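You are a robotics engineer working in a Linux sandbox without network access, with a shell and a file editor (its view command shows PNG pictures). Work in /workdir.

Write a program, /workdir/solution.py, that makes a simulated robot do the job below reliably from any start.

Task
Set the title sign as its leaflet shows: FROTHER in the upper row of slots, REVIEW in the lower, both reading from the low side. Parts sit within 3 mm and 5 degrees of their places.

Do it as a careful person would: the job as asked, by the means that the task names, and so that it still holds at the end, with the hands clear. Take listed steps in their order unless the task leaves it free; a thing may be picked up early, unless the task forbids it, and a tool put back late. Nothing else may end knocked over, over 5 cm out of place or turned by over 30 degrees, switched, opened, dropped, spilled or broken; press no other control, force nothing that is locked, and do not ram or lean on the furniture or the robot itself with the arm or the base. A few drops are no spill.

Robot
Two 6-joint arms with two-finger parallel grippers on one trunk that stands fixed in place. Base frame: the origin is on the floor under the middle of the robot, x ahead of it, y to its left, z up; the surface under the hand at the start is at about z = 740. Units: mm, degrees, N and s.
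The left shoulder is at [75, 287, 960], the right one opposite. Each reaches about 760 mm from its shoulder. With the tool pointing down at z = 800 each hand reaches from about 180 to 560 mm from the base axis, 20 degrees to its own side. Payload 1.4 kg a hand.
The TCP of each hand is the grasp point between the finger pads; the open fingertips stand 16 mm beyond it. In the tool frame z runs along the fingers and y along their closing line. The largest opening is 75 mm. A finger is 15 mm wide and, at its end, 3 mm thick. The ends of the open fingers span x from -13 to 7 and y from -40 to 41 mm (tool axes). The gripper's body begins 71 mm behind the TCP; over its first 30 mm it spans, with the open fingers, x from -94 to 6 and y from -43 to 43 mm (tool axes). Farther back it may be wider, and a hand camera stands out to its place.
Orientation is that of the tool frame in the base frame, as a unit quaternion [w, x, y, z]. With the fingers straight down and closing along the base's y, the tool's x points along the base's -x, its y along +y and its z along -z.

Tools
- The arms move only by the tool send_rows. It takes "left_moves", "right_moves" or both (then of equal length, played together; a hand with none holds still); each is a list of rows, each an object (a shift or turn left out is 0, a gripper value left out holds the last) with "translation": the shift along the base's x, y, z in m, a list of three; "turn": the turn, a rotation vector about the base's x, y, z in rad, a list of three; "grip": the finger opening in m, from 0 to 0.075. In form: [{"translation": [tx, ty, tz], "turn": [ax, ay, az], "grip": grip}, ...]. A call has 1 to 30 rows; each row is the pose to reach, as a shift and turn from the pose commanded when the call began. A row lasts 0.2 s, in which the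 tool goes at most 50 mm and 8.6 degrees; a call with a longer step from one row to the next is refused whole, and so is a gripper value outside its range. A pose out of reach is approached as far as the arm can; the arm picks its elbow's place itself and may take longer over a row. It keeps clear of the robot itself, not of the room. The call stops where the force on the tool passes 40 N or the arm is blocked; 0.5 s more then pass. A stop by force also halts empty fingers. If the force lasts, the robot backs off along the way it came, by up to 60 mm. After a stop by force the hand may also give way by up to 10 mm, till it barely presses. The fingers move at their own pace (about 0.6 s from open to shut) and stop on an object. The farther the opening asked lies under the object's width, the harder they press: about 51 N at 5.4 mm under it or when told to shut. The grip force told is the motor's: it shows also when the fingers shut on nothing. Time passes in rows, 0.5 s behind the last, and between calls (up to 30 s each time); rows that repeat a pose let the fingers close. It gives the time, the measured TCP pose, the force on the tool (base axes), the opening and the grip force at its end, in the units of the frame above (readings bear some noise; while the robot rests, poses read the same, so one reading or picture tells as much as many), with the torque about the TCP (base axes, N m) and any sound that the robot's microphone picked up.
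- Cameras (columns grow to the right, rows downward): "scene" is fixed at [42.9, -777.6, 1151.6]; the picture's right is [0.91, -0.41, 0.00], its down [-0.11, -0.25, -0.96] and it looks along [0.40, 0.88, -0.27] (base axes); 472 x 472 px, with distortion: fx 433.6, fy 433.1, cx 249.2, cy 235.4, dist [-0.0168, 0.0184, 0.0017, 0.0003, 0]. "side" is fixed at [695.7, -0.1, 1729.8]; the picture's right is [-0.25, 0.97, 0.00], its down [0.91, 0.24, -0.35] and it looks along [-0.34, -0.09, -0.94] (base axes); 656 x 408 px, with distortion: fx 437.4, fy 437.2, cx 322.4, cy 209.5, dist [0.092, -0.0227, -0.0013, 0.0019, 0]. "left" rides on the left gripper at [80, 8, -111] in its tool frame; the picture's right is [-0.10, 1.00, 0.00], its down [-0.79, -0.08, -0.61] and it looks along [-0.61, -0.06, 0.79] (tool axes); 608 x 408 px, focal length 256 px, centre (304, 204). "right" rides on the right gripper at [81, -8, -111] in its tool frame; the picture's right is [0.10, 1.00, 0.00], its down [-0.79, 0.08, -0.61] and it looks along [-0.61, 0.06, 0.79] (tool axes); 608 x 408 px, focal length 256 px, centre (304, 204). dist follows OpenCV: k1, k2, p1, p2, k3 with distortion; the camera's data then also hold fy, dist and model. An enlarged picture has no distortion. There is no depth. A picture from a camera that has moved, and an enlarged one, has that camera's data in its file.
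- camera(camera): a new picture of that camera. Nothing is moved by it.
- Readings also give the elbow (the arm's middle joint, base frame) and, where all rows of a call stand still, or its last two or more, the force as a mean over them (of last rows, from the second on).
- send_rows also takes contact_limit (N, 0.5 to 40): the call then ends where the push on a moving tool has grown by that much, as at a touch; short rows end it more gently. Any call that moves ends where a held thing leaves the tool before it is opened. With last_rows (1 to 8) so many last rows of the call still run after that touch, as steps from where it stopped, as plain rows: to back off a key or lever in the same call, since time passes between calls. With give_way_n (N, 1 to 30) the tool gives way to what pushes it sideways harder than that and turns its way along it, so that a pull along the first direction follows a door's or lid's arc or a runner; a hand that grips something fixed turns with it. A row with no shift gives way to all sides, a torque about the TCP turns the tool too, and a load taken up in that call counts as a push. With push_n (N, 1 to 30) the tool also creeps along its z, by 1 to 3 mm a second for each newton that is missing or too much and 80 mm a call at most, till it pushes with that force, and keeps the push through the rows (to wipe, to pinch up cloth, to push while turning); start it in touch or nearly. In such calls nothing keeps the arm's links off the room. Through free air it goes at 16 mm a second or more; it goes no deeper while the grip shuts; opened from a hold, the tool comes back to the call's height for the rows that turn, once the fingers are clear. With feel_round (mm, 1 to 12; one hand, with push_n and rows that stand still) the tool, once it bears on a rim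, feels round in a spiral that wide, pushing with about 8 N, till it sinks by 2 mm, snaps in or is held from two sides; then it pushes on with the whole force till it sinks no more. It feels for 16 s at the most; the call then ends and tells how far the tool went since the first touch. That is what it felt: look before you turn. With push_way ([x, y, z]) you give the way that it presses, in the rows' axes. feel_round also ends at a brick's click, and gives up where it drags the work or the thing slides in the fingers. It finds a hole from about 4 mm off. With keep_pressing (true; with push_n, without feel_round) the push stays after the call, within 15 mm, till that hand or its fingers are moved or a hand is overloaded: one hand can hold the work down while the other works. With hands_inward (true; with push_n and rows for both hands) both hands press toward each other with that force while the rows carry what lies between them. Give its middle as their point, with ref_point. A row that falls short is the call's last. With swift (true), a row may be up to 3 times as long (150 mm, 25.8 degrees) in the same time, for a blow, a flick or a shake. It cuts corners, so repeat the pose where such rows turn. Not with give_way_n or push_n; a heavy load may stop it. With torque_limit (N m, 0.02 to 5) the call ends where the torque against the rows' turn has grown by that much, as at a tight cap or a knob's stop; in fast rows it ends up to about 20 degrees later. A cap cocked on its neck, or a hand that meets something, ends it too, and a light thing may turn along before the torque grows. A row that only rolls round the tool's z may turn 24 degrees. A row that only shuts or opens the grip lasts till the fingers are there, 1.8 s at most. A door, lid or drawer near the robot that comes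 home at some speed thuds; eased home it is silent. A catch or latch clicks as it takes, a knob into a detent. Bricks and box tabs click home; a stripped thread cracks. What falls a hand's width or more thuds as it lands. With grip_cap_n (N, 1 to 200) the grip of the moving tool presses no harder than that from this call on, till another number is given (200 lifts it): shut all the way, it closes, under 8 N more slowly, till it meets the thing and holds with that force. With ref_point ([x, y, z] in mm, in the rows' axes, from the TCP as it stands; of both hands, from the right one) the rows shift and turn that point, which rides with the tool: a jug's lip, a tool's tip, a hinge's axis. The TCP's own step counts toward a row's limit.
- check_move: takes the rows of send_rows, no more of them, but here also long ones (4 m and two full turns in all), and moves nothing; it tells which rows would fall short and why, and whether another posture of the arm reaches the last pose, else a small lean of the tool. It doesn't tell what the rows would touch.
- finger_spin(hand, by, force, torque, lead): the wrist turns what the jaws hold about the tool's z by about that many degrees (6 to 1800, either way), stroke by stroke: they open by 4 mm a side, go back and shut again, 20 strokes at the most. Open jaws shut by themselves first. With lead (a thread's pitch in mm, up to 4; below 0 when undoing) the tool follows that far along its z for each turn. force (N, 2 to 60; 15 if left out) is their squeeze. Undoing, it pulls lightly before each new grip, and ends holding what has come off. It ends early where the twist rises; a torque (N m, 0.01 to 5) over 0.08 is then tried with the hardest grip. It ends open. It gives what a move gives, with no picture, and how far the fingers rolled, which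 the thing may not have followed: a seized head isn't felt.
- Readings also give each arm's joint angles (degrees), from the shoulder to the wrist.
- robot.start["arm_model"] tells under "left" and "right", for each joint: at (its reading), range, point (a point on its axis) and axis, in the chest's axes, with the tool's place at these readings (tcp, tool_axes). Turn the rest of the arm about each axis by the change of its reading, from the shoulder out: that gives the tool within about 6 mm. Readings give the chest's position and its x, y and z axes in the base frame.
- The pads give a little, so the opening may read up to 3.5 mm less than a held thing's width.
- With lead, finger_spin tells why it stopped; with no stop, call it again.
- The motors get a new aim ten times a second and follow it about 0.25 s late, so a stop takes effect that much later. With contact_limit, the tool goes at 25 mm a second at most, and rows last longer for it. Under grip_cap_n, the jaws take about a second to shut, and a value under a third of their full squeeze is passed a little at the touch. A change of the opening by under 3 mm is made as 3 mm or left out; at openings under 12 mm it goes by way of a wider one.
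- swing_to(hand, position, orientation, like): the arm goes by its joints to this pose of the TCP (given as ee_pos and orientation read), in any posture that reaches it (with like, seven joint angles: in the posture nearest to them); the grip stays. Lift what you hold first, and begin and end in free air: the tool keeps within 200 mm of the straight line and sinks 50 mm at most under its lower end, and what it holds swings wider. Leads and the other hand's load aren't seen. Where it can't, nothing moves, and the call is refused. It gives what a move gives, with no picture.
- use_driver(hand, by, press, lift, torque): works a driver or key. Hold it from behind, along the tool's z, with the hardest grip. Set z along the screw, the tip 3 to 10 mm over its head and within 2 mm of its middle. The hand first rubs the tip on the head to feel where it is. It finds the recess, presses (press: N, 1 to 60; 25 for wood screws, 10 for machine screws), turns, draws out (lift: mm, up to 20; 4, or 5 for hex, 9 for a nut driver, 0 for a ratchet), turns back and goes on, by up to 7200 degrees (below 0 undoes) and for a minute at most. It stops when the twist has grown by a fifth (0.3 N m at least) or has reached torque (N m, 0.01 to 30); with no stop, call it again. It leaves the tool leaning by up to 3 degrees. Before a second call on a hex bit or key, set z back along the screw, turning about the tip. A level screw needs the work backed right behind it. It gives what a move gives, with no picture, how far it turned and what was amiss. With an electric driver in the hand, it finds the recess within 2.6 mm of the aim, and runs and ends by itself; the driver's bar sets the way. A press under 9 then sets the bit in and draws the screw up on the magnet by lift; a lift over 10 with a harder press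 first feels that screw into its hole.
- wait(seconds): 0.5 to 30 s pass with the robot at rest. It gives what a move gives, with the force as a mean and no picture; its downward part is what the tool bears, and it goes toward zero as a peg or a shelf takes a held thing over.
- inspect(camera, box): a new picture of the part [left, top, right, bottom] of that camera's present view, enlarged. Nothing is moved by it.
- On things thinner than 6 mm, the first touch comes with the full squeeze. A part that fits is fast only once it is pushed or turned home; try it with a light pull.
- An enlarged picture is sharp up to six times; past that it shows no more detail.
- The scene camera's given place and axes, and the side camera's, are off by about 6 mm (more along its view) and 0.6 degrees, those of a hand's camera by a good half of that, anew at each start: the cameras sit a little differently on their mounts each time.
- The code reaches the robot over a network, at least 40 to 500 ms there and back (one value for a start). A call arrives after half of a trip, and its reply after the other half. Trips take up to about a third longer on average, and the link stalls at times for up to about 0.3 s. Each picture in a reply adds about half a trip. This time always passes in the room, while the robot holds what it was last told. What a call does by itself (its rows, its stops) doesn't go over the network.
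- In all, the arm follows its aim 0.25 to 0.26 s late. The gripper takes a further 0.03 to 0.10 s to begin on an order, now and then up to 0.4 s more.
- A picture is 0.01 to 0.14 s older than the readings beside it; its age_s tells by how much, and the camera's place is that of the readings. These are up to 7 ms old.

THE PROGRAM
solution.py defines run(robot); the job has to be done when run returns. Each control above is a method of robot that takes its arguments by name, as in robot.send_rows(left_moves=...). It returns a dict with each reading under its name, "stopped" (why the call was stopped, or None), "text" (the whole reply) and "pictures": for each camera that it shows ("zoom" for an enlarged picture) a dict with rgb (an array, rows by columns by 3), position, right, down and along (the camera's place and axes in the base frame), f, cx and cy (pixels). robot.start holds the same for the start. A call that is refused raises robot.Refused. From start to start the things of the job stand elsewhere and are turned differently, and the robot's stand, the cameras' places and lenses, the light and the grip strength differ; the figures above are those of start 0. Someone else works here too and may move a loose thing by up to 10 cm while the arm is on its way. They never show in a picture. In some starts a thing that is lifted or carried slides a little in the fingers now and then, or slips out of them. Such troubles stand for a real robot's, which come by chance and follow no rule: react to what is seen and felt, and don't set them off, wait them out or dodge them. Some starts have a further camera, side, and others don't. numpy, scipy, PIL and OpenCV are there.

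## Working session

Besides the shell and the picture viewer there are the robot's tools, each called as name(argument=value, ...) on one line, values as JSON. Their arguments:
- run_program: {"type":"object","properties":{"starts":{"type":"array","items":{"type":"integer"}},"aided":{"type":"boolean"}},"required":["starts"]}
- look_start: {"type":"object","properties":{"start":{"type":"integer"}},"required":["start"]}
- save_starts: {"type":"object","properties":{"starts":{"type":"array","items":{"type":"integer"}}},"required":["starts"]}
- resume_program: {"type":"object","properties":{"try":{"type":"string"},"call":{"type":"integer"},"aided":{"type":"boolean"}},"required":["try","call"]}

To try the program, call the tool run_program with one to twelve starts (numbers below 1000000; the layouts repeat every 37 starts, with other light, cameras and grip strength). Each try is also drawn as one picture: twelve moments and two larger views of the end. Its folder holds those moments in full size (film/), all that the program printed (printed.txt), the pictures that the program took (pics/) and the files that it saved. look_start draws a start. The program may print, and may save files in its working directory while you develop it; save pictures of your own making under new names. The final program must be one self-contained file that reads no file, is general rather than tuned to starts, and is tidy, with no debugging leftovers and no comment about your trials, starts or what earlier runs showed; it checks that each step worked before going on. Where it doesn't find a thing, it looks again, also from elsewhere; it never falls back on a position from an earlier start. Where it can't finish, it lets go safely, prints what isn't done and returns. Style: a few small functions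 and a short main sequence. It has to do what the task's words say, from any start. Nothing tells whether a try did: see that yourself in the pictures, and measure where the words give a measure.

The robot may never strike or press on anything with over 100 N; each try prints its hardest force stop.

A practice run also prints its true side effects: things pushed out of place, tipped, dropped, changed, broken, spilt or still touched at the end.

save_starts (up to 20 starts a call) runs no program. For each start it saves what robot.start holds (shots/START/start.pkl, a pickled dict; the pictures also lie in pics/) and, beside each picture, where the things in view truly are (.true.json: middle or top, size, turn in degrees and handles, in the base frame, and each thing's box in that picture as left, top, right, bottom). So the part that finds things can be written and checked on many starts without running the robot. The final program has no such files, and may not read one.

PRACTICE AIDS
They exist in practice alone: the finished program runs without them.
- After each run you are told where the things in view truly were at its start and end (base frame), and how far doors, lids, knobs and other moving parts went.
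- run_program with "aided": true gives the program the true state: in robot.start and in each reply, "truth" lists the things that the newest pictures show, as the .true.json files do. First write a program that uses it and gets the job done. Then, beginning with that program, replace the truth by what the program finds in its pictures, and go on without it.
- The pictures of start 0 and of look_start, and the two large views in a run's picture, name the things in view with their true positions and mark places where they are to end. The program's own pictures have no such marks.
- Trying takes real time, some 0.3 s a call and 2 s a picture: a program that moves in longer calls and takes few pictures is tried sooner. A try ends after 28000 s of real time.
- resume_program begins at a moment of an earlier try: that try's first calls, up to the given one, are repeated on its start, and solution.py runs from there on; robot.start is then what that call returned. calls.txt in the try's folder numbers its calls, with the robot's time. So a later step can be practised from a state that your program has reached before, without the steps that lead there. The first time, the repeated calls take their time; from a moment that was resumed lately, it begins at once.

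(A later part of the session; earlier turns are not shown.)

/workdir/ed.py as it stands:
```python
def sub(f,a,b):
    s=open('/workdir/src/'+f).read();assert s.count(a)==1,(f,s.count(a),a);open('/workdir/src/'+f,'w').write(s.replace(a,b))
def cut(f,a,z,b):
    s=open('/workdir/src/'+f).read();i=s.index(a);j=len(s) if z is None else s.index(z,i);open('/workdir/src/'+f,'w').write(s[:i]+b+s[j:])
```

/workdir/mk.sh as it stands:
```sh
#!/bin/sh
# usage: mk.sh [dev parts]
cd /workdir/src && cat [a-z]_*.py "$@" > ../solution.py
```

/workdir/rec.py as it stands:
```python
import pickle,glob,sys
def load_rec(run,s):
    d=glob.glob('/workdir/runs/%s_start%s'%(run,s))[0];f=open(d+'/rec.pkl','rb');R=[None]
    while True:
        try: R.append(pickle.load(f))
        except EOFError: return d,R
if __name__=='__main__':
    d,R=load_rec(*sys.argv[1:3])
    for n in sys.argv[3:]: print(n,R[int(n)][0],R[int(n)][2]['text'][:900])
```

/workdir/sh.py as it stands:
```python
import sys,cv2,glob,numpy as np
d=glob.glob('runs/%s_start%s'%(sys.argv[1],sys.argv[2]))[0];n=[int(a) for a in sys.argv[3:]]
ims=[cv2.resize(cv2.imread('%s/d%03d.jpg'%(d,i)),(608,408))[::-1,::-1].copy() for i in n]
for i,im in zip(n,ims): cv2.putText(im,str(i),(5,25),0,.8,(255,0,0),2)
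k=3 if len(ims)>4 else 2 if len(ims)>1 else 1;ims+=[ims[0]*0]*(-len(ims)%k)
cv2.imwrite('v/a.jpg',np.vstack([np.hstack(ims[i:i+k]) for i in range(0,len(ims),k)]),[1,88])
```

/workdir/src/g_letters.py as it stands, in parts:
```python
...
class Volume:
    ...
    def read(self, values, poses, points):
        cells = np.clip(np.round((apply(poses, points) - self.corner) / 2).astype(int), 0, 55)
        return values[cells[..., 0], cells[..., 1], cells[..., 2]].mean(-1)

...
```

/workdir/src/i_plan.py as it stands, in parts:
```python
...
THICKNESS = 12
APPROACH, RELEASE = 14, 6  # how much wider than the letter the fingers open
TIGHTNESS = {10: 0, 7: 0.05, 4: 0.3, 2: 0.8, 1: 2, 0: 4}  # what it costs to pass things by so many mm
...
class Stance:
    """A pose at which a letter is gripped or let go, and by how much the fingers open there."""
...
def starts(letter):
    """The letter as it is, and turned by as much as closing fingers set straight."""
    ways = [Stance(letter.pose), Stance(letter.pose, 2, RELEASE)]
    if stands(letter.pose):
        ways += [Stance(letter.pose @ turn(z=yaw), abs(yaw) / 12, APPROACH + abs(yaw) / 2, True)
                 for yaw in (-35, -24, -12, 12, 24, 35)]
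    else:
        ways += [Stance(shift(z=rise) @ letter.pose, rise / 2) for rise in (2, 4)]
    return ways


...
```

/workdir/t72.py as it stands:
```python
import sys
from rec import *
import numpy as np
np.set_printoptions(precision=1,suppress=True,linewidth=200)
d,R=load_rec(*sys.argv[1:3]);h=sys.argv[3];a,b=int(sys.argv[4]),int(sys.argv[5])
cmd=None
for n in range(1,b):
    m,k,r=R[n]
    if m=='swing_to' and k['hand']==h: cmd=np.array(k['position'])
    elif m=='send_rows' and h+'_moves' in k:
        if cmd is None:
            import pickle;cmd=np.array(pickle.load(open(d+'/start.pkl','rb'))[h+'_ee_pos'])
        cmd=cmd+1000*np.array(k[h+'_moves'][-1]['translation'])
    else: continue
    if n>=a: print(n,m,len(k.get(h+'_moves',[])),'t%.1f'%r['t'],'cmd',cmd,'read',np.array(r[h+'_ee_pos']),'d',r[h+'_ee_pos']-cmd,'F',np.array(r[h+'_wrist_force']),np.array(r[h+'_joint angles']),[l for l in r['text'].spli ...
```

run_program(starts=[11,25,39,49,51,44], aided=true)

```text
start 11: the program ran to its end; ended at 785 s after 346 calls; force stops 0; side effects: none; picture: runs/029_start11/film.png
truly, at the start (base frame, mm): stepped sign base middle [590.0, -130.0, 781.0], turned -90.0 degrees; f letter block middle [474.0, -54.0, 771.0], turned 105.0 degrees; r letter block middle [368.0, 57.0, 771.0], turned 25.0 degrees; o letter block middle [313.0, -122.0, 771.0], turned 75.0 degrees; t letter block middle [381.0, -306.0, 771.0], turned -32.0 degrees; h letter block middle [455.0, 9.0, 771.0], turned 151.0 degrees; e letter block middle [422.0, -150.0, 771.0], turned -58.0 degrees; r letter block middle [506.0, -322.0, 771.0], turned 60.0 degrees; r letter block middle [482.0, -173.0, 771.0], turned -15.0 degrees; e letter block middle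 [438.0, 63.0, 771.0], turned -11.0 degrees; v letter block middle [686.0, -84.0, 771.0], turned 155.0 degrees; i letter block middle [681.0, -297.0, 771.0], turned 132.0 degrees; e letter block middle [320.0, 6.0, 771.0], turned 22.0 degrees; w letter block middle [395.0, -234.0, 771.0], turned -33.0 degrees; l letter block middle [330.0, -280.0, 771.0], turned -71.0 degrees; p letter block middle [330.0, -55.0, 771.0], turned -75.0 degrees
truly, at the end (base frame, mm): stepped sign base middle [589.0, -130.0, 781.0], turned -90.0 degrees; f letter block middle [614.0, -1.0, 842.0], turned -90.0 degrees; r letter block middle [615.0, -259.0, 842.0], turned -89.0 degrees; o letter block middle [614.0, -87.0, 842.0], turned -90.0 degrees; t letter block middle [614.0, -130.0, 842.0], turned -90.0 degrees; h letter block middle [614.0, -173.0, 842.0], turned 90.0 degrees; e letter block middle [563.0, -195.0, 782.0], turned -90.0 degrees; r letter block middle [562.0, -22.0, 782.0], turned -90.0 degrees; r letter block middle [614.0, -44.0, 842.0], turned -90.0 degrees; e letter block middle [615.0, -216.0, 842.0], turned -90.0 degrees; v letter block middle [562.0, -108.0, 782.0], turned 90.0 degrees; i letter block middle [562.0, -152.0, 782.0], turned 89.0 degrees; e letter block middle [562.0, -66.0, 782.0], turned -90.0 degrees; w letter block middle [563.0, -238.0, 782.0], turned -90.0 degrees; tamper box middle [385.0, -425.0, 760.0], turned 0.0 degrees; l letter block middle [330.0, -280.0, 771.0], turned -71.0 degrees
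The sign is set.

start 25: the program ran to its end; ended at 899 s after 335 calls; force stops 0; side effects: none; picture: runs/029_start25/film.png
truly, at the start (base frame, mm): stepped sign base middle [624.0, -258.0, 781.0], turned -89.0 degrees; f letter block middle [375.0, -335.0, 771.0], turned -94.0 degrees; r letter block middle [307.0, -2.0, 771.0], turned 122.0 degrees; o letter block middle [568.0, -10.0, 771.0], turned 1.0 degrees; t letter block middle [508.0, -334.0, 771.0], turned 101.0 degrees; h letter block middle [459.0, -67.0, 771.0], turned 162.0 degrees; e letter block middle [649.0, -37.0, 771.0], turned 18.0 degrees; r letter block middle [483.0, -275.0, 771.0], turned -146.0 degrees; r letter block middle [364.0, -156.0, 771.0], turned -9.0 degrees; e letter block middle [416.0, -245.0, 771.0], turned -23.0 degrees; v letter block middle [343.0, -263.0, 771.0], turned 164.0 degrees; i letter block middle [535.0, -190.0, 771.0], turned 70.0 degrees; e letter block middle [486.0, -168.0, 771.0], turned 104.0 degrees; w letter block middle [532.0, -108.0, 771.0], turned -146.0 degrees; p letter block middle [330.0, -105.0, 771.0], turned -75.0 degrees; l letter block middle [330.0, -330.0, 771.0], turned -71.0 degrees
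truly, at the end (base frame, mm): stepped sign base middle [622.0, -258.0, 781.0], turned -89.0 degrees; f letter block middle [646.0, -129.0, 842.0], turned -89.0 degrees; r letter block middle [594.0, -151.0, 782.0], turned -90.0 degrees; o letter block middle [647.0, -215.0, 842.0], turned -90.0 degrees; t letter block middle [648.0, -257.0, 842.0], turned 91.0 degrees; h letter block middle [648.0, -300.0, 842.0], turned 90.0 degrees; e letter block middle [596.0, -323.0, 782.0], turned -90.0 degrees; r letter block middle [646.0, -172.0, 842.0], turned -90.0 degrees; r letter block middle [649.0, -387.0, 842.0], turned -89.0 degrees; e letter block middle [649.0, -344.0, 842.0], turned -89.0 degrees; v letter block middle [595.0, -237.0, 782.0], turned 90.0 degrees; i letter block middle [596.0, -280.0, 782.0], turned 90.0 degrees; e letter block middle [595.0, -194.0, 782.0], turned -91.0 degrees; w letter block middle [597.0, -366.0, 782.0], turned -89.0 degrees; l letter block middle [330.0, -330.0, 771.0], turned -71.0 degrees; tamper box middle [385.0, -475.0, 760.0], turned 0.0 degrees
The sign is set.

start 39: the program ran to its end; ended at 1418 s after 616 calls; force stops 1, the hardest at 40 N; side effects: none; picture: runs/029_start39/film.png
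truly, at the start (base frame, mm): stepped sign base middle [596.0, -142.0, 781.0], turned 92.0 degrees; f letter block middle [480.0, -199.0, 771.0], turned 106.0 degrees; r letter block middle [257.0, 50.0, 771.0], turned -168.0 degrees; o letter block middle [430.0, -186.0, 771.0], turned -156.0 degrees; t letter block middle [364.0, -299.0, 771.0], turned -47.0 degrees; h letter block middle [423.0, -72.0, 771.0], turned -5.0 degrees; e letter block middle [360.0, 39.0, 771.0], turned -177.0 degrees; r letter block middle [510.0, -53.0, 771.0], turned 122.0 degrees; r letter block middle [431.0, -6.0, 771.0], turned 3.0 degrees; e letter block middle [321.0, -155.0, 771.0], turned -36.0 degrees; v letter block middle [493.0, -101.0, 771.0], turned -173.0 degrees; i letter block middle [443.0, -321.0, 771.0], turned -162.0 degrees; e letter block middle [374.0, -217.0, 771.0], turned -92.0 degrees; w letter block middle [448.0, 60.0, 771.0], turned 33.0 degrees; tamper box middle [335.0, -375.0, 760.0], turned 0.0 degrees; orange t-shirt middle [310.0, 445.0, 749.0], its own corners (two of the hem, then the upper outer ends) [[338.0, 460.0, 748.0], [416.0, 539.0, 755.0], [390.0, 220.0, 741.0], [411.0, 512.0, 748.0]], the middle of its top edge [434.0, 475.0, 742.0], 46% lying open
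truly, at the end (base frame, mm): stepped sign base middle [581.0, -134.0, 781.0], turned 93.0 degrees; f letter block middle [563.0, -264.0, 842.0], turned 93.0 degrees; r letter block middle [561.0, -220.0, 842.0], turned 93.0 degrees; o letter block middle [558.0, -178.0, 842.0], turned -87.0 degrees; t letter block middle [556.0, -135.0, 842.0], turned -87.0 degrees; h letter block middle [553.0, -92.0, 842.0], turned -86.0 degrees; e letter block middle [551.0, -49.0, 842.0], turned 93.0 degrees; r letter block middle [614.0, -239.0, 782.0], turned 93.0 degrees; r letter block middle [549.0, -6.0, 842.0], turned 93.0 degrees; e letter block middle [604.0, -67.0, 782.0], turned 94.0 degrees; v letter block middle [609.0, -154.0, 782.0], turned -87.0 degrees; i letter block middle [606.0, -110.0, 782.0], turned 93.0 degrees; e letter block middle [611.0, -196.0, 782.0], turned 93.0 degrees; w letter block middle [602.0, -25.0, 782.0], turned -87.0 degrees; address label middle [505.0, -410.0, 815.0], turned -90.0 degrees; tamper box middle [335.0, -375.0, 760.0], turned 0.0 degrees
Looking again, as a move ended early: stopped in row 28 (right hand): the held thing left the tool; the commanded pose is now the measured one.
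Looking again, as a move ended early: stopped in row 14 (right hand): the force on the tool passed its limit at 40 N (the readings are from after the stop); the commanded pose is now the measured one.
The sign is set.

start 49: the program ran to its end; ended at 1309 s after 556 calls; force stops 0; side effects: none; picture: runs/029_start49/film.png
truly, at the start (base frame, mm): stepped sign base middle [558.0, 5.0, 781.0], turned 81.0 degrees; f letter block middle [472.0, -266.0, 771.0], turned -102.0 degrees; r letter block middle [453.0, 126.0, 771.0], turned -18.0 degrees; o letter block middle [347.0, 112.0, 771.0], turned -15.0 degrees; t letter block middle [334.0, -87.0, 771.0], turned -158.0 degrees; h letter block middle [436.0, -133.0, 771.0], turned -106.0 degrees; e letter block middle [520.0, -202.0, 771.0], turned -30.0 degrees; r letter block middle [405.0, -3.0, 771.0], turned -173.0 degrees; r letter block middle [452.0, 60.0, 771.0], turned -107.0 degrees; e letter block middle [287.0, 66.0, 771.0], turned 137.0 degrees; v letter block middle [359.0, -183.0, 771.0], turned -51.0 degrees; i letter block middle [352.0, -249.0, 771.0], turned -96.0 degrees; e letter block middle [407.0, -237.0, 771.0], turned 169.0 degrees; w letter block middle [347.0, 52.0, 771.0], turned 35.0 degrees; p letter block middle [280.0, -5.0, 771.0], turned -75.0 degrees; l letter block middle [280.0, -230.0, 771.0], turned -71.0 degrees
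truly, at the end (base frame, mm): stepped sign base middle [549.0, 4.0, 781.0], turned 83.0 degrees; f letter block middle [509.0, -121.0, 842.0], turned 83.0 degrees; r letter block middle [540.0, 135.0, 842.0], turned 83.0 degrees; o letter block middle [519.0, -36.0, 842.0], turned -97.0 degrees; t letter block middle [524.0, 7.0, 842.0], turned -97.0 degrees; h letter block middle [529.0, 49.0, 842.0], turned -97.0 degrees; e letter block middle [584.0, 65.0, 782.0], turned 83.0 degrees; r letter block middle [514.0, -79.0, 842.0], turned 83.0 degrees; r letter block middle [563.0, -106.0, 782.0], turned 83.0 degrees; e letter block middle [535.0, 92.0, 842.0], turned 83.0 degrees; v letter block middle [574.0, -21.0, 782.0], turned -97.0 degrees; i letter block middle [579.0, 22.0, 782.0], turned 83.0 degrees; e letter block middle [568.0, -64.0, 782.0], turned 83.0 degrees; w letter block middle [589.0, 107.0, 782.0], turned 83.0 degrees; address label middle [505.0, -410.0, 815.0], turned -90.0 degrees; tamper box middle [335.0, -375.0, 760.0], turned 0.0 degrees
Looking again, as the W has shifted in the hand.
The sign is set.

start 51: the program ran to its end; ended at 750 s after 336 calls; force stops 0; side effects: none; picture: runs/029_start51/film.png
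truly, at the start (base frame, mm): stepped sign base middle [587.0, -37.0, 781.0], turned -91.0 degrees; f letter block middle [500.0, -25.0, 771.0], turned -55.0 degrees; r letter block middle [689.0, -29.0, 771.0], turned 19.0 degrees; o letter block middle [475.0, 115.0, 771.0], turned -34.0 degrees; t letter block middle [456.0, 40.0, 771.0], turned -73.0 degrees; h letter block middle [497.0, -158.0, 771.0], turned -151.0 degrees; e letter block middle [480.0, 164.0, 771.0], turned -24.0 degrees; r letter block middle [477.0, -109.0, 771.0], turned -37.0 degrees; r letter block middle [559.0, 179.0, 771.0], turned 75.0 degrees; e letter block middle [332.0, -116.0, 771.0], turned -109.0 degrees; v letter block middle [428.0, -212.0, 771.0], turned -148.0 degrees; i letter block middle [387.0, -107.0, 771.0], turned -9.0 degrees; e letter block middle [685.0, 50.0, 771.0], turned 46.0 degrees; w letter block middle [403.0, -26.0, 771.0], turned 110.0 degrees; p letter block middle [330.0, 45.0, 771.0], turned -75.0 degrees; l letter block middle [330.0, -180.0, 771.0], turned -71.0 degrees
truly, at the end (base frame, mm): stepped sign base middle [586.0, -37.0, 781.0], turned -92.0 degrees; f letter block middle [614.0, 90.0, 842.0], turned -92.0 degrees; r letter block middle [562.0, 70.0, 782.0], turned -91.0 degrees; o letter block middle [612.0, 5.0, 842.0], turned -92.0 degrees; t letter block middle [611.0, -38.0, 842.0], turned -92.0 degrees; h letter block middle [610.0, -81.0, 842.0], turned -92.0 degrees; e letter block middle [609.0, -124.0, 842.0], turned -91.0 degrees; r letter block middle [608.0, -168.0, 842.0], turned -91.0 degrees; r letter block middle [613.0, 48.0, 842.0], turned -92.0 degrees; e letter block middle [560.0, 28.0, 782.0], turned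 -91.0 degrees; v letter block middle [560.0, -15.0, 782.0], turned -91.0 degrees; i letter block middle [559.0, -58.0, 782.0], turned -92.0 degrees; e letter block middle [558.0, -102.0, 782.0], turned -92.0 degrees; w letter block middle [556.0, -144.0, 782.0], turned 88.0 degrees; address label middle [555.0, -360.0, 815.0], turned -90.0 degrees; tamper box middle [385.0, -325.0, 760.0], turned 0.0 degrees
The sign is set.

start 44: the program ran to its end; ended at 757 s after 327 calls; force stops 0; side effects: none; picture: runs/029_start44/film.png
truly, at the start (base frame, mm): stepped sign base middle [577.0, -58.0, 781.0], turned -85.0 degrees; f letter block middle [423.0, -300.0, 771.0], turned 87.0 degrees; r letter block middle [485.0, 90.0, 771.0], turned 130.0 degrees; o letter block middle [677.0, -107.0, 771.0], turned -30.0 degrees; t letter block middle [539.0, -313.0, 771.0], turned 115.0 degrees; h letter block middle [381.0, -63.0, 771.0], turned -70.0 degrees; e letter block middle [381.0, 3.0, 771.0], turned 63.0 degrees; r letter block middle [439.0, 23.0, 771.0], turned -84.0 degrees; r letter block middle [380.0, -250.0, 771.0], turned -28.0 degrees; e letter block middle [317.0, -101.0, 771.0], turned -55.0 degrees; v letter block middle [470.0, -209.0, 771.0], turned 162.0 degrees; i letter block middle [621.0, -269.0, 771.0], turned -96.0 degrees; e letter block middle [453.0, -65.0, 771.0], turned -82.0 degrees; w letter block middle [422.0, -155.0, 771.0], turned 89.0 degrees; p letter block middle [330.0, -5.0, 771.0], turned -75.0 degrees; capsule sleeve middle [395.0, -465.0, 760.0], turned 0.0 degrees
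truly, at the end (base frame, mm): stepped sign base middle [577.0, -58.0, 781.0], turned -85.0 degrees; f letter block middle [590.0, 72.0, 842.0], turned -85.0 degrees; r letter block middle [541.0, 46.0, 782.0], turned -85.0 degrees; o letter block middle [598.0, -13.0, 842.0], turned -85.0 degrees; t letter block middle [602.0, -56.0, 842.0], turned 95.0 degrees; h letter block middle [605.0, -99.0, 842.0], turned -85.0 degrees; e letter block middle [544.0, 3.0, 782.0], turned -85.0 degrees; r letter block middle [594.0, 29.0, 842.0], turned -85.0 degrees; r letter block middle [613.0, -185.0, 842.0], turned -85.0 degrees; e letter block middle [556.0, -125.0, 782.0], turned -85.0 degrees; v letter block middle [548.0, -39.0, 782.0], turned 95.0 degrees; i letter block middle [552.0, -82.0, 782.0], turned -85.0 degrees; e letter block middle [610.0, -142.0, 842.0], turned -85.0 degrees; w letter block middle [559.0, -168.0, 782.0], turned 95.0 degrees; tamper box middle [385.0, -375.0, 760.0], turned 0.0 degrees; address label middle [555.0, -410.0, 815.0], turned -90.0 degrees
The sign is set.
```

```bash
cd /workdir; grep -B8 -A0 "TROUBLE" runs/029_start39/log.txt | cut -c1-150; grep "SURVEY" runs/029_start39/log.txt | cut -c1-200;  grep -B5 "TROUBLE" runs/029_start49/log.txt | cut -c1-150
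```

```text
258 RES R [np.float64(6.0), np.float64(-12.0)] [0. 0.] [ 0.5 -0.2  0.5] 
260 ===== E 1 right 12 tilt 0.2  start 0.0 [ 371.4 -215.9  739.4] -> [ 531.  -199.1  750. ]
262 locate E s0.68 n203 [-1.2 -1.7 -0.6 -0.1  0.5  0.1] #56
263 high 1.4
263 at grasp [-0.5  0.7  1.4  0.1  0.2  0.1]
264 opening 11.2 12
266 in hand E s0.77 n146 [ 0.4  0.6  0.3 -0.1  0.2  0.6] #57
266 convey [824. 824. 837. 857. 904. 951. 956. 956. 906.]
267 TROUBLE a move ended early: stopped in row 28 (right hand): the held thing left the tool; the commanded pose is now the measured one
--
357 in hand E s0.61 n154 [-1.  -0.6 -3.8 -0.4  1.2 -0. ] #67
357 offset [-2.   0.3 30.5 -0.1  1.4 -0.3] True
360 locate base F R O T R s0.61 n376 [-1.1  0.  -0.2  0.1 -0.  -0.1] #68
360 in hand E s0.62 n112 [-0.1  0.1 -0.5 -0.1  0.5  0.6] #69
360 offset [-0.8  0.3  1.4 -0.6  1.5  0.7] True
360 RES E [np.float64(6.0), np.float64(5.0)] [0. 0.] [-0.8  0.3  1.4] 
362 ===== V 1 right 32.0 tilt 15.1 high start 0.0 [ 420.9 -100.8  739.4] -> [ 529.7 -154.9  750. ]
364 locate V s0.78 n185 [ 1.4  0.3  1.2 -0.3 -0.2  0.1] #70
365 TROUBLE a move ended early: stopped in row 14 (right hand): the force on the tool passed its limit at 40 N (the readings are from after the stop);
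56 SURVEY base [ 593.4 -142.6] 91.0 seated  loose I(439,-321,17) T(361,-298,133) L(277,-228,-71) E(371,-216,-92) F(477,-198,106) O(427,-185,23) E(319,-153,-36) V(491,-101,6) H(421,-71,175) R(508,-53,1
243 SURVEY base [ 501.5 -135.7] 92.2 seated FROTHER loose I(440,-321,17) L(277,-229,-71) E(371,-216,-92) E(319,-154,-36) V(421,-102,90) R(392,-26,60) P(279,-3,-75) W(448,60,33)
322 SURVEY base [ 501.9 -134.5] 92.3 seated FROTHERR loose I(440,-320,17) L(278,-228,-71) E(319,-153,-36) V(421,-101,90) P(279,-2,-75) W(448,62,33) E(594,-243,35)
420 SURVEY base [ 501.9 -134.4] 92.3 seated FROTHERRE loose I(440,-319,17) L(277,-228,-71) E(319,-153,-36) V(421,-101,90) P(279,-2,-75) W(448,62,33)
548 SURVEY base [ 502.  -134.5] 92.4 seated FROTHERREVIEW loose L(277,-228,-71) P(279,-2,-75)
616 SURVEY base [ 577.5 -135.6] 92.6 seated FROTHERREVIEW loose L(276,-229,-71) P(278,-4,-75)
359 in hand W s0.66 n182 [-1.9  1.1  0.2  0.3 -0.2  0.5] #90
359 convey [824. 824. 825. 846. 887. 956. 956. 956. 896.]
362 locate base H E R I E s0.68 n516 [-3.4  1.7 -0.3 -0.1  0.3 -0. ] #91
362 in hand W s0.68 n161 [-0.5 -0.   0.5 -0.1 -0.5 -0.5] #92
362 offset [-5.2  2.1 35.7  0.   0.1 -0.6] True
362 TROUBLE the W has shifted in the hand
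```

View /workdir/runs/029_start39/film.png

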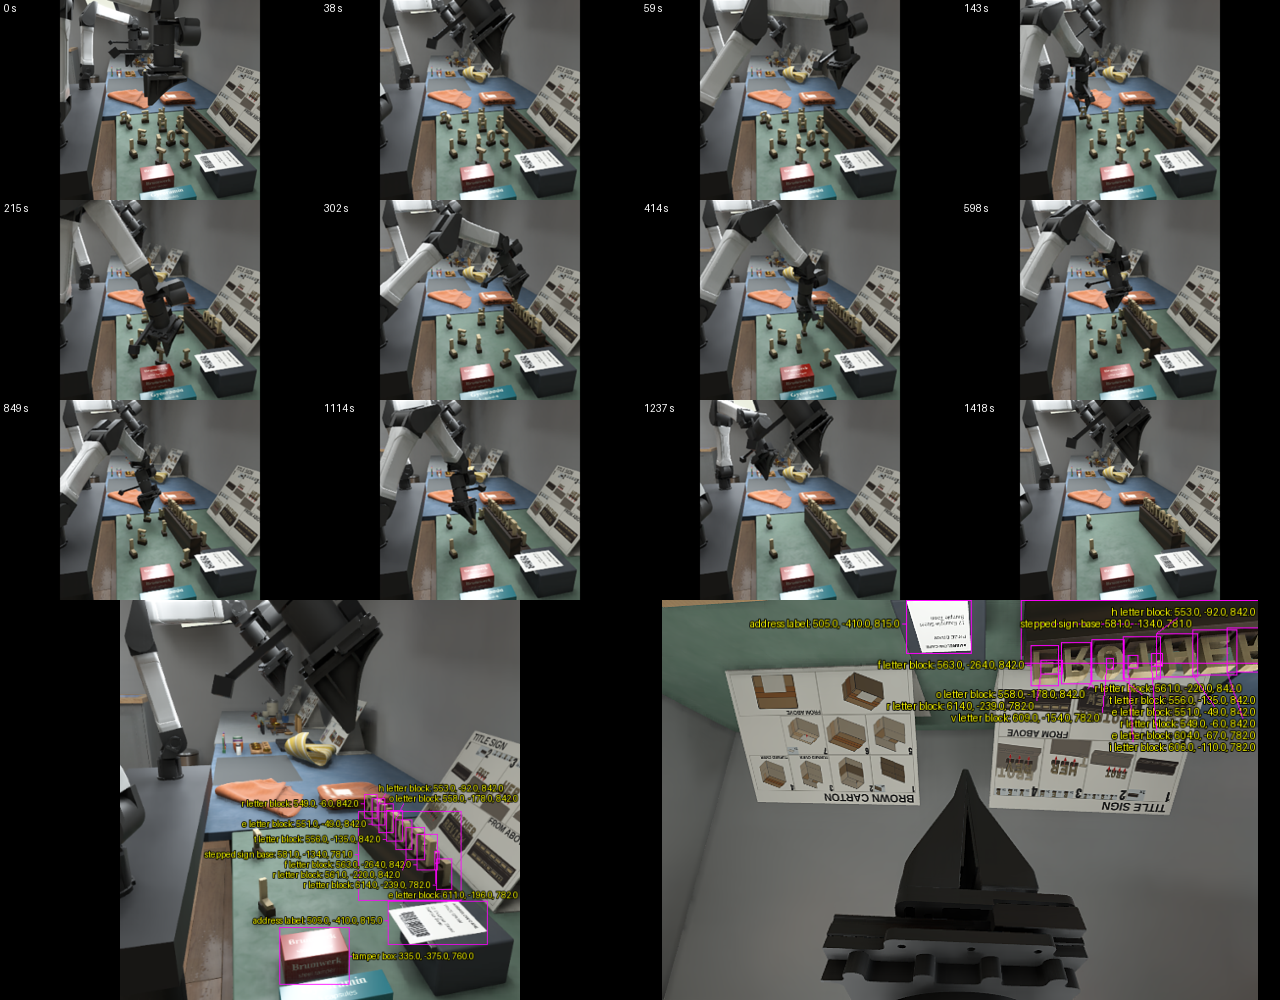

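```bash
cd /workdir && python3 t72.py 029 39 right 362 372 | cut -c1-200; python3 rec.py 029 39 365 | head -30 | cut -c1-200; python3 - <<'E'
from rec import *
import numpy as np
np.set_printoptions(precision=1,suppress=True,linewidth=200)
d,R=load_rec('029','39')
print(np.array([np.r_[np.array(r['translation'])*1000,np.degrees(r['turn'])] for r in R[365][1]['right_moves']]))
E
python3 sh.py 029 39 70; grep "^42[0-9] " runs/029_start39/log.txt | grep -v "cal\|slot" | cut -c1-150
```

```text
362 send_rows 6 t875.5 cmd [ 535.1 -200.8  976.2] read [ 533.1 -198.9  967.4] d [-2.   1.9 -8.8] F [ 3.5  0.5 -0.6] [ 10.2  46.2   0.   41.8  83.7  70.1 -83.7] []
363 send_rows 26 t883.1 cmd [419.2 -99.7 854.5] read [420.2 -98.7 854.2] d [ 1.   1.  -0.3] F [ 0.3 -0.1 -0.4] [29.4 30.9  0.  93.5 41.5 97.3 27.2] []
365 send_rows 20 t887.0 cmd [418.5 -98.4 805.6] read [421.6 -97.1 816.9] d [ 3.1  1.3 11.3] F [-0.2 -0.4  1.7] [29.4 33.8  0.  98.2 32.8 97.1 27.2] ['stopped in row 14 (right hand): the force on the t
368 send_rows 6 t891.0 cmd [417.5 -98.9 966.1] read [ 418.1 -100.4  967.7] d [ 0.6 -1.5  1.6] F [-1.4 -0.6 -1.4] [29.2 26.5  0.  73.9 65.6 97.1 27. ] []
369 swing_to 0 t892.0 cmd [420.5 -97.5 977.3] read [420.5 -98.9 973.1] d [ 0.  -1.4 -4.2] F [-0.3 -0.7 -0.5] [29.3 26.5  0.  72.7 66.1 97.1 27. ] []
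370 send_rows 10 t894.8 cmd [ 380. -360. 1090.] read [ 380.6 -358.7 1088.9] d [ 0.6  1.3 -1.1] F [0.7 0.2 1.9] [-10.3 -10.9   0.   95.3  56.3  90.1   0.1] []
365 send_rows t: 887.0
left_ee_pos: [380.5, 359.3, 1088.5]
left_orientation: [0.337, -0.083, 0.938, 0.027]
left_wrist_force: [-0.7, 0.2, 0.0]
left_torque: [-0.02, -0.03, 0.03]
left_gripper_width: 46.9
left_grip_force: 0.0
left_joint angles: [-10.8, -11.2, 0.0, 95.7, 55.9, 89.4, -0.4]
left_elbow: [29.1, 294.1, 1219.0]
right_ee_pos: [421.6, -97.1, 816.9]
right_orientation: [0.145, -0.011, 0.989, 0.008]
right_wrist_force: [-0.2, -0.4, 1.7]
right_torque: [0.05, -0.06, -0.03]
right_gripper_width: 46.2
right_grip_force: 0.2
right_joint angles: [29.4, 33.8, 0.0, 98.2, 32.8, 97.1, 27.2]
right_elbow: [205.0, -218.1, 1179.0]
right joints allow a turn about the tool's z of: [90.0, -150.0]
chest position: [0.0, 0.0, 960.1]
chest axes: [[1.0, 0.0, 0.0], [0.0, 1.0, 0.0], [0.0, 0.0, 1.0]]
stops so far: 1, the hardest at 40 N
stopped in row 14 (right hand): the force on the tool passed its limit at 40 N (the readings
[[ -0.5   0.6  -8.4   0.1  -0.2   0. ]
 [ -0.9   1.2 -16.9   0.2  -0.3   0.1]
 [  8.4   0.4  -5.2   1.7  -2.2  -0.1]
 [ -8.8   1.5 -26.2  -1.1   1.1   0.2]
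 [  5.3   0.7  -9.2   1.2  -1.6  -0. ]
 [ -5.7   1.4 -22.5  -0.6   0.6   0.2]
 [  2.2   1.  -13.    0.7  -1.    0. ]
 [ -2.5   1.2 -18.8  -0.1  -0.    0.1]
 [ -0.9   1.2 -16.9   0.2  -0.3   0.1]
 [ -0.9   1.2 -27.5   0.2  -0.3   0.1]
 [ -0.8   1.2 -38.2   0.2  -0.3   0.1]
 [ -0.7   1.3 -48.9   0.2  -0.3   0.1]
 [  7.    5.7 -37.3   1.3  -2.4   0.1]
 [ -7.4  -2.5 -58.2  -0.8   1.4   0.1]
 [  4.5   4.2 -41.2   0.9  -1.7   0.1]
 [ -4.7  -1.  -54.5  -0.4   0.7   0.1]
 [  1.9   2.8 -45.1   0.6  -1.    0.1]
 [ -2.1   0.5 -50.8  -0.    0.    0.1]
 [ -0.7   1.3 -48.9   0.2  -0.3   0.1]
 [ -0.7   1.3 -48.9   0.2  -0.3   0.1]]
420 named I:849/+334 L:768/+294 E:1087/+102 V:1554/+751 P:643/+69 W:969/+539
420 SURVEY base [ 501.9 -134.4] 92.3 seated FROTHERRE loose I(440,-319,17) L(277,-228,-71) E(319,-153,-36) V(421,-101,90) P(279,-2,-75) W(448,62,33)
420 ===== V 1 right 32.0 tilt 15.1 high start 0.0 [ 420.9 -100.7  739.5] -> [ 529.8 -154.8  750. ]
422 locate V s0.78 n184 [ 1.   0.5  1.6 -0.4 -0.2  0.1] #71
423 high 10.5
424 high 9.7
425 high 6.4
426 at grasp [  5.7 -10.7   7.1  -2.3  -0.9   0. ]
427 opening 30.4 32.0
429 in hand V s0.73 n182 [ 1.5 -0.   0.1 -0.1  2.9  0.1] #72
429 convey [965. 965. 965.]
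```

View /workdir/v/a.jpg

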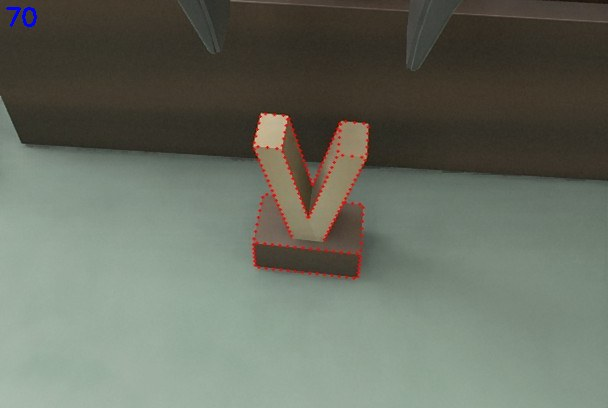

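```bash
cd /workdir && python3 t72.py 029 39 right 421 430 | cut -c1-160; python3 - <<'E'
from rec import *
d,R=load_rec('029','39')
for n in (364,371,376,422,429):
    m,k,r=R[n]
    if m=='inspect': print(n,[(t['name'][:2],t['centre'],t['yaw']) for t in r['truth'] if t['name'][:2] in ('v ','st','t ','h ')])
E
python3 sh.py 029 39 71 72; cat > t80.py <<'E'
import glob,re,numpy as np
for f in sorted(glob.glob('runs/02[5-9]_*/log.txt')+glob.glob('runs/03*/log.txt')):
    L=open(f).read().split('\n');head=''
    for i,l in enumerate(L):
        if '=====' in l: head=l
        m=re.match(r'(\d+) high (\S+)',l)
        if m and abs(float(m[2]))>6 and ' high ' not in L[i-1][:12]: print(f[5:16],l,'|',head[:75])
E
python3 t80.py
```

```text
421 send_rows 21 t991.0 cmd [419.4 -99.6 854.3] read [ 419.2 -100.4  854.9] d [-0.2 -0.8  0.6] F [-0.6  0.2  1.1] [29.2 30.6  0.  93.7 41.8 97.1 27.1] []
423 send_rows 20 t996.5 cmd [418.4 -98.8 805.9] read [427.7 -95.1 816.5] d [ 9.3  3.7 10.6] F [-2.2 -1.6  3.1] [29.3 33.9  0.  98.3 31.1 97.4 27.2] []
424 send_rows 9 t999.0 cmd [418.4 -98.8 801.9] read [430.3 -94.4 815.9] d [11.9  4.4 14. ] F [-0.9 -1.2  5. ] [29.4 33.9  0.  98.6 30.  97.9 27.2] []
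425 send_rows 9 t1001.6 cmd [418.4 -98.8 801.9] read [425.5 -94.6 812.7] d [ 7.1  4.2 10.8] F [-1.2 -0.1  1.9] [29.6 34.   0.  99.2 30.1 97.6 27.4] []
426 send_rows 9 t1004.2 cmd [418.4 -98.8 802.7] read [426.6 -94.1 812.8] d [ 8.2  4.7 10.1] F [-0.9 -0.3  2.6] [29.6 34.   0.  99.1 30.  97.6 27.3] []
427 send_rows 2 t1005.6 cmd [418.4 -98.8 802.7] read [426.7 -94.6 812.8] d [ 8.3  4.2 10.1] F [-0.3  0.5 -0.3] [29.6 34.   0.  99.1 30.  97.8 27.3] []
428 send_rows 5 t1007.3 cmd [426.5 -94.7 845. ] read [424.  -96.  838.2] d [-2.5 -1.3 -6.8] F [-0.5 -0.4 -0.4] [29.5 31.7  0.  96.2 36.2 97.6 27.2] []
364 [('st', [504.0, -135.0, 781.0], 93.0), ('t ', [479.0, -136.0, 842.0], -87.0), ('h ', [477.0, -93.0, 842.0], -87.0), ('v ', [422.0, -102.0, 771.0], -90.0)]
371 [('st', [504.0, -135.0, 781.0], 93.0), ('t ', [479.0, -136.0, 842.0], -87.0), ('h ', [477.0, -93.0, 842.0], -87.0), ('v ', [422.0, -102.0, 771.0], -90.0)]
376 [('st', [504.0, -135.0, 781.0], 93.0), ('t ', [479.0, -136.0, 842.0], -87.0), ('h ', [477.0, -93.0, 842.0], -87.0), ('v ', [422.0, -102.0, 771.0], -90.0)]
422 [('st', [504.0, -135.0, 781.0], 93.0), ('t ', [479.0, -136.0, 842.0], -87.0), ('h ', [477.0, -93.0, 842.0], -87.0), ('v ', [422.0, -102.0, 771.0], -90.0)]
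429 [('st', [504.0, -135.0, 781.0], 93.0), ('t ', [478.0, -136.0, 842.0], -87.0), ('h ', [477.0, -93.0, 842.0], -87.0), ('v ', [419.0, -101.0, 796.0], -89.0)]
025_start12 444 high 6.3 | 441 ===== E 1 left 32.0 tilt 26.7  start 1.0 [627.2  34.9 762.4] -> [415.  
025_start12 690 high 42.8 | 669 ===== T 1 left 12 tilt 33.0  start 0.0 [419.8 -97.3 740. ] -> [494.5 -3
025_start12 909 high 16.8 | 763 ===== T 1 right 32.0 tilt 21.0  start 0.0 [417.5 -97.4 740. ] -> [492.1
025_start14 72 high 10.7 | 68 ===== R 1 right 12 tilt 54.0 high start 1.0 [688.  -46.2 739.8] -> [340.
025_start14 465 high 12.2 | 462 ===== V 2 left 32.0 tilt 51.6  start 0.0 [554.5 -32.3 758.2] -> [424.5 
025_start14 528 high 12.1 | 525 ===== V 2 left 32.0 tilt 51.5  start 0.0 [554.5 -32.3 758.2] -> [424.5 
025_start14 591 high 13.9 | 588 ===== V 2 left 32.0 tilt 51.6  start 0.0 [554.7 -32.2 758.2] -> [424.5 
025_start2/ 203 high 6.8 | 185 ===== W 1 left 35.0 tilt 20.9  start 0.0 [442.4  46.  739.9] -> [315.  
025_start2/ 452 high 10.8 | 449 ===== R 2 right 62 tilt 36.2 high start 0.0 [ 521.9 -310.2  749.8] -> [
026_start12 1472 high 17.2 | 1469 ===== E 1 right 32.0 tilt 18.1  start 0.0 [470.9 -72.7 751.1] -> [ 540
026_start2/ 258 high 8.1 | 255 ===== R 1 right 32.0 tilt 15.0  start 0.0 [395.4 -43.7 740.2] -> [ 531.
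028_start1/ 81 high 8.9 | 78 ===== F 1 right 32.0 tilt 48.0  start 0.0 [ 490.8 -224.1  740. ] -> [615
029_start11 70 high -7.4 | 67 ===== V 1 right 12 tilt 48.0 high start 2.0 [689.8 -76.2 740. ] -> [415.
029_start25 96 high 6.3 | 93 ===== O 1 right 32.0 tilt 48.1  start 0.0 [567.4 -12.7 739.7] -> [ 646.4
029_start39 246 high 11.5 | 243 ===== R 1 right 32.0 tilt 15.1  start 0.0 [392.4 -25.8 739.4] -> [ 532.
029_start39 423 high 10.5 | 420 ===== V 1 right 32.0 tilt 15.1 high start 0.0 [ 420.9 -100.7  739.5] ->
```

View /workdir/v/a.jpg

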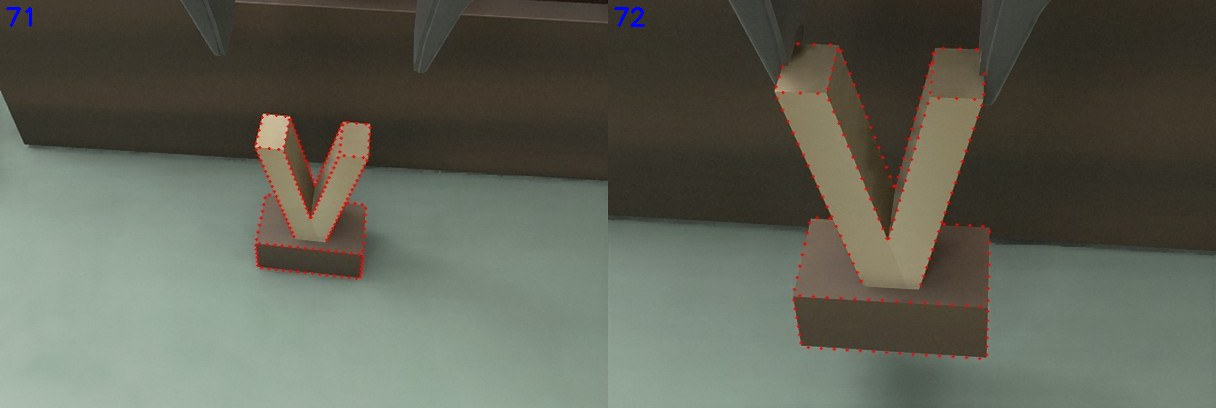

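```bash
cd /workdir && python3 - <<'E'
from ed import *
sub('i_plan.py','''APPROACH, RELEASE = 14, 6  #''','''AMPLE, APPROACH, RELEASE = 24, 14, 6  #''')
sub('i_plan.py','''    ways = [Stance(letter.pose), Stance(letter.pose, 2, RELEASE)]
''','''    ways = [Stance(letter.pose, 0, AMPLE), Stance(letter.pose, 0.1), Stance(letter.pose, 2, RELEASE)]
''')
sub('i_plan.py','''    """The letter as it is, and turned by as much as closing fingers set straight."""''','''    """The letter as it is, with more or less play, and turned by as much as closing fingers set straight."""''')
E
./mk.sh dev_common.py; python3 -c "import solution"; cat sim.py | head -30
```

```text
"""planning-only run of main on recorded layouts: sim.py rev k..."""
from t35 import *
import core,copy
def play_layout(k,rev,far=0):
    arms,T=get(k)
    if rev and heading(T.base.pose)<0: T.base.pose=T.base.pose@turn(z=180)
    T.clutter=np.where((T.clutter==40)&ndimage.maximum_filter(T.bare,121),14,T.clutter).astype(np.uint8);T.clutter[(T.clutter==80)&(cv2.morphologyEx(np.uint8(T.clutter==80),cv2.MORPH_OPEN,np.ones((13,13)))==0)]=14
    if k==19: T.base.pose=shift(-10)@T.base.pose
    ev=[];n=[0]
    def pick(table,letter,stance,grasp): table.loose.remove(letter);grasp.arm.held=letter.name;n[0]+=1
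    def put_down(table,arm,pose): l=Thing(arm.held,pose);table.add(l);arm.held=None;ev.append(l.name.lower());return l
    def insert(table,arm,goal): table.add(Thing(arm.held,goal));ev.append(arm.held);arm.held=None
    def haul(arms,travel): ev.append('<%.0f>'%travel)
    core.pick,core.put_down,core.insert,core.haul=pick,put_down,insert,haul
    core.survey=lambda *a:(ev.append('|'),T)[1];core.locate_base=core.lower=core.play=lambda *a,**k:None
    for m in('park','travel','look','lift','regain'): setattr(Arm,m,lambda *a,**k:None)
    core.print=lambda s:ev.append(' ['+s[:60]+'] ') if not s.startswith('The sign') else None
    core.ROUNDS=7
    class Rb(R_): Refused=KeyError
    x=T.base.pose[0,3];t=time.time();core.main(Rb)
    print(k,'rev'*rev,'%.0f'%x,''.join(ev),n[0],'%.0fs'%(time.time()-t),flush=True)
for k in sys.argv[2:]: play_layout(int(k),int(sys.argv[1]))
```

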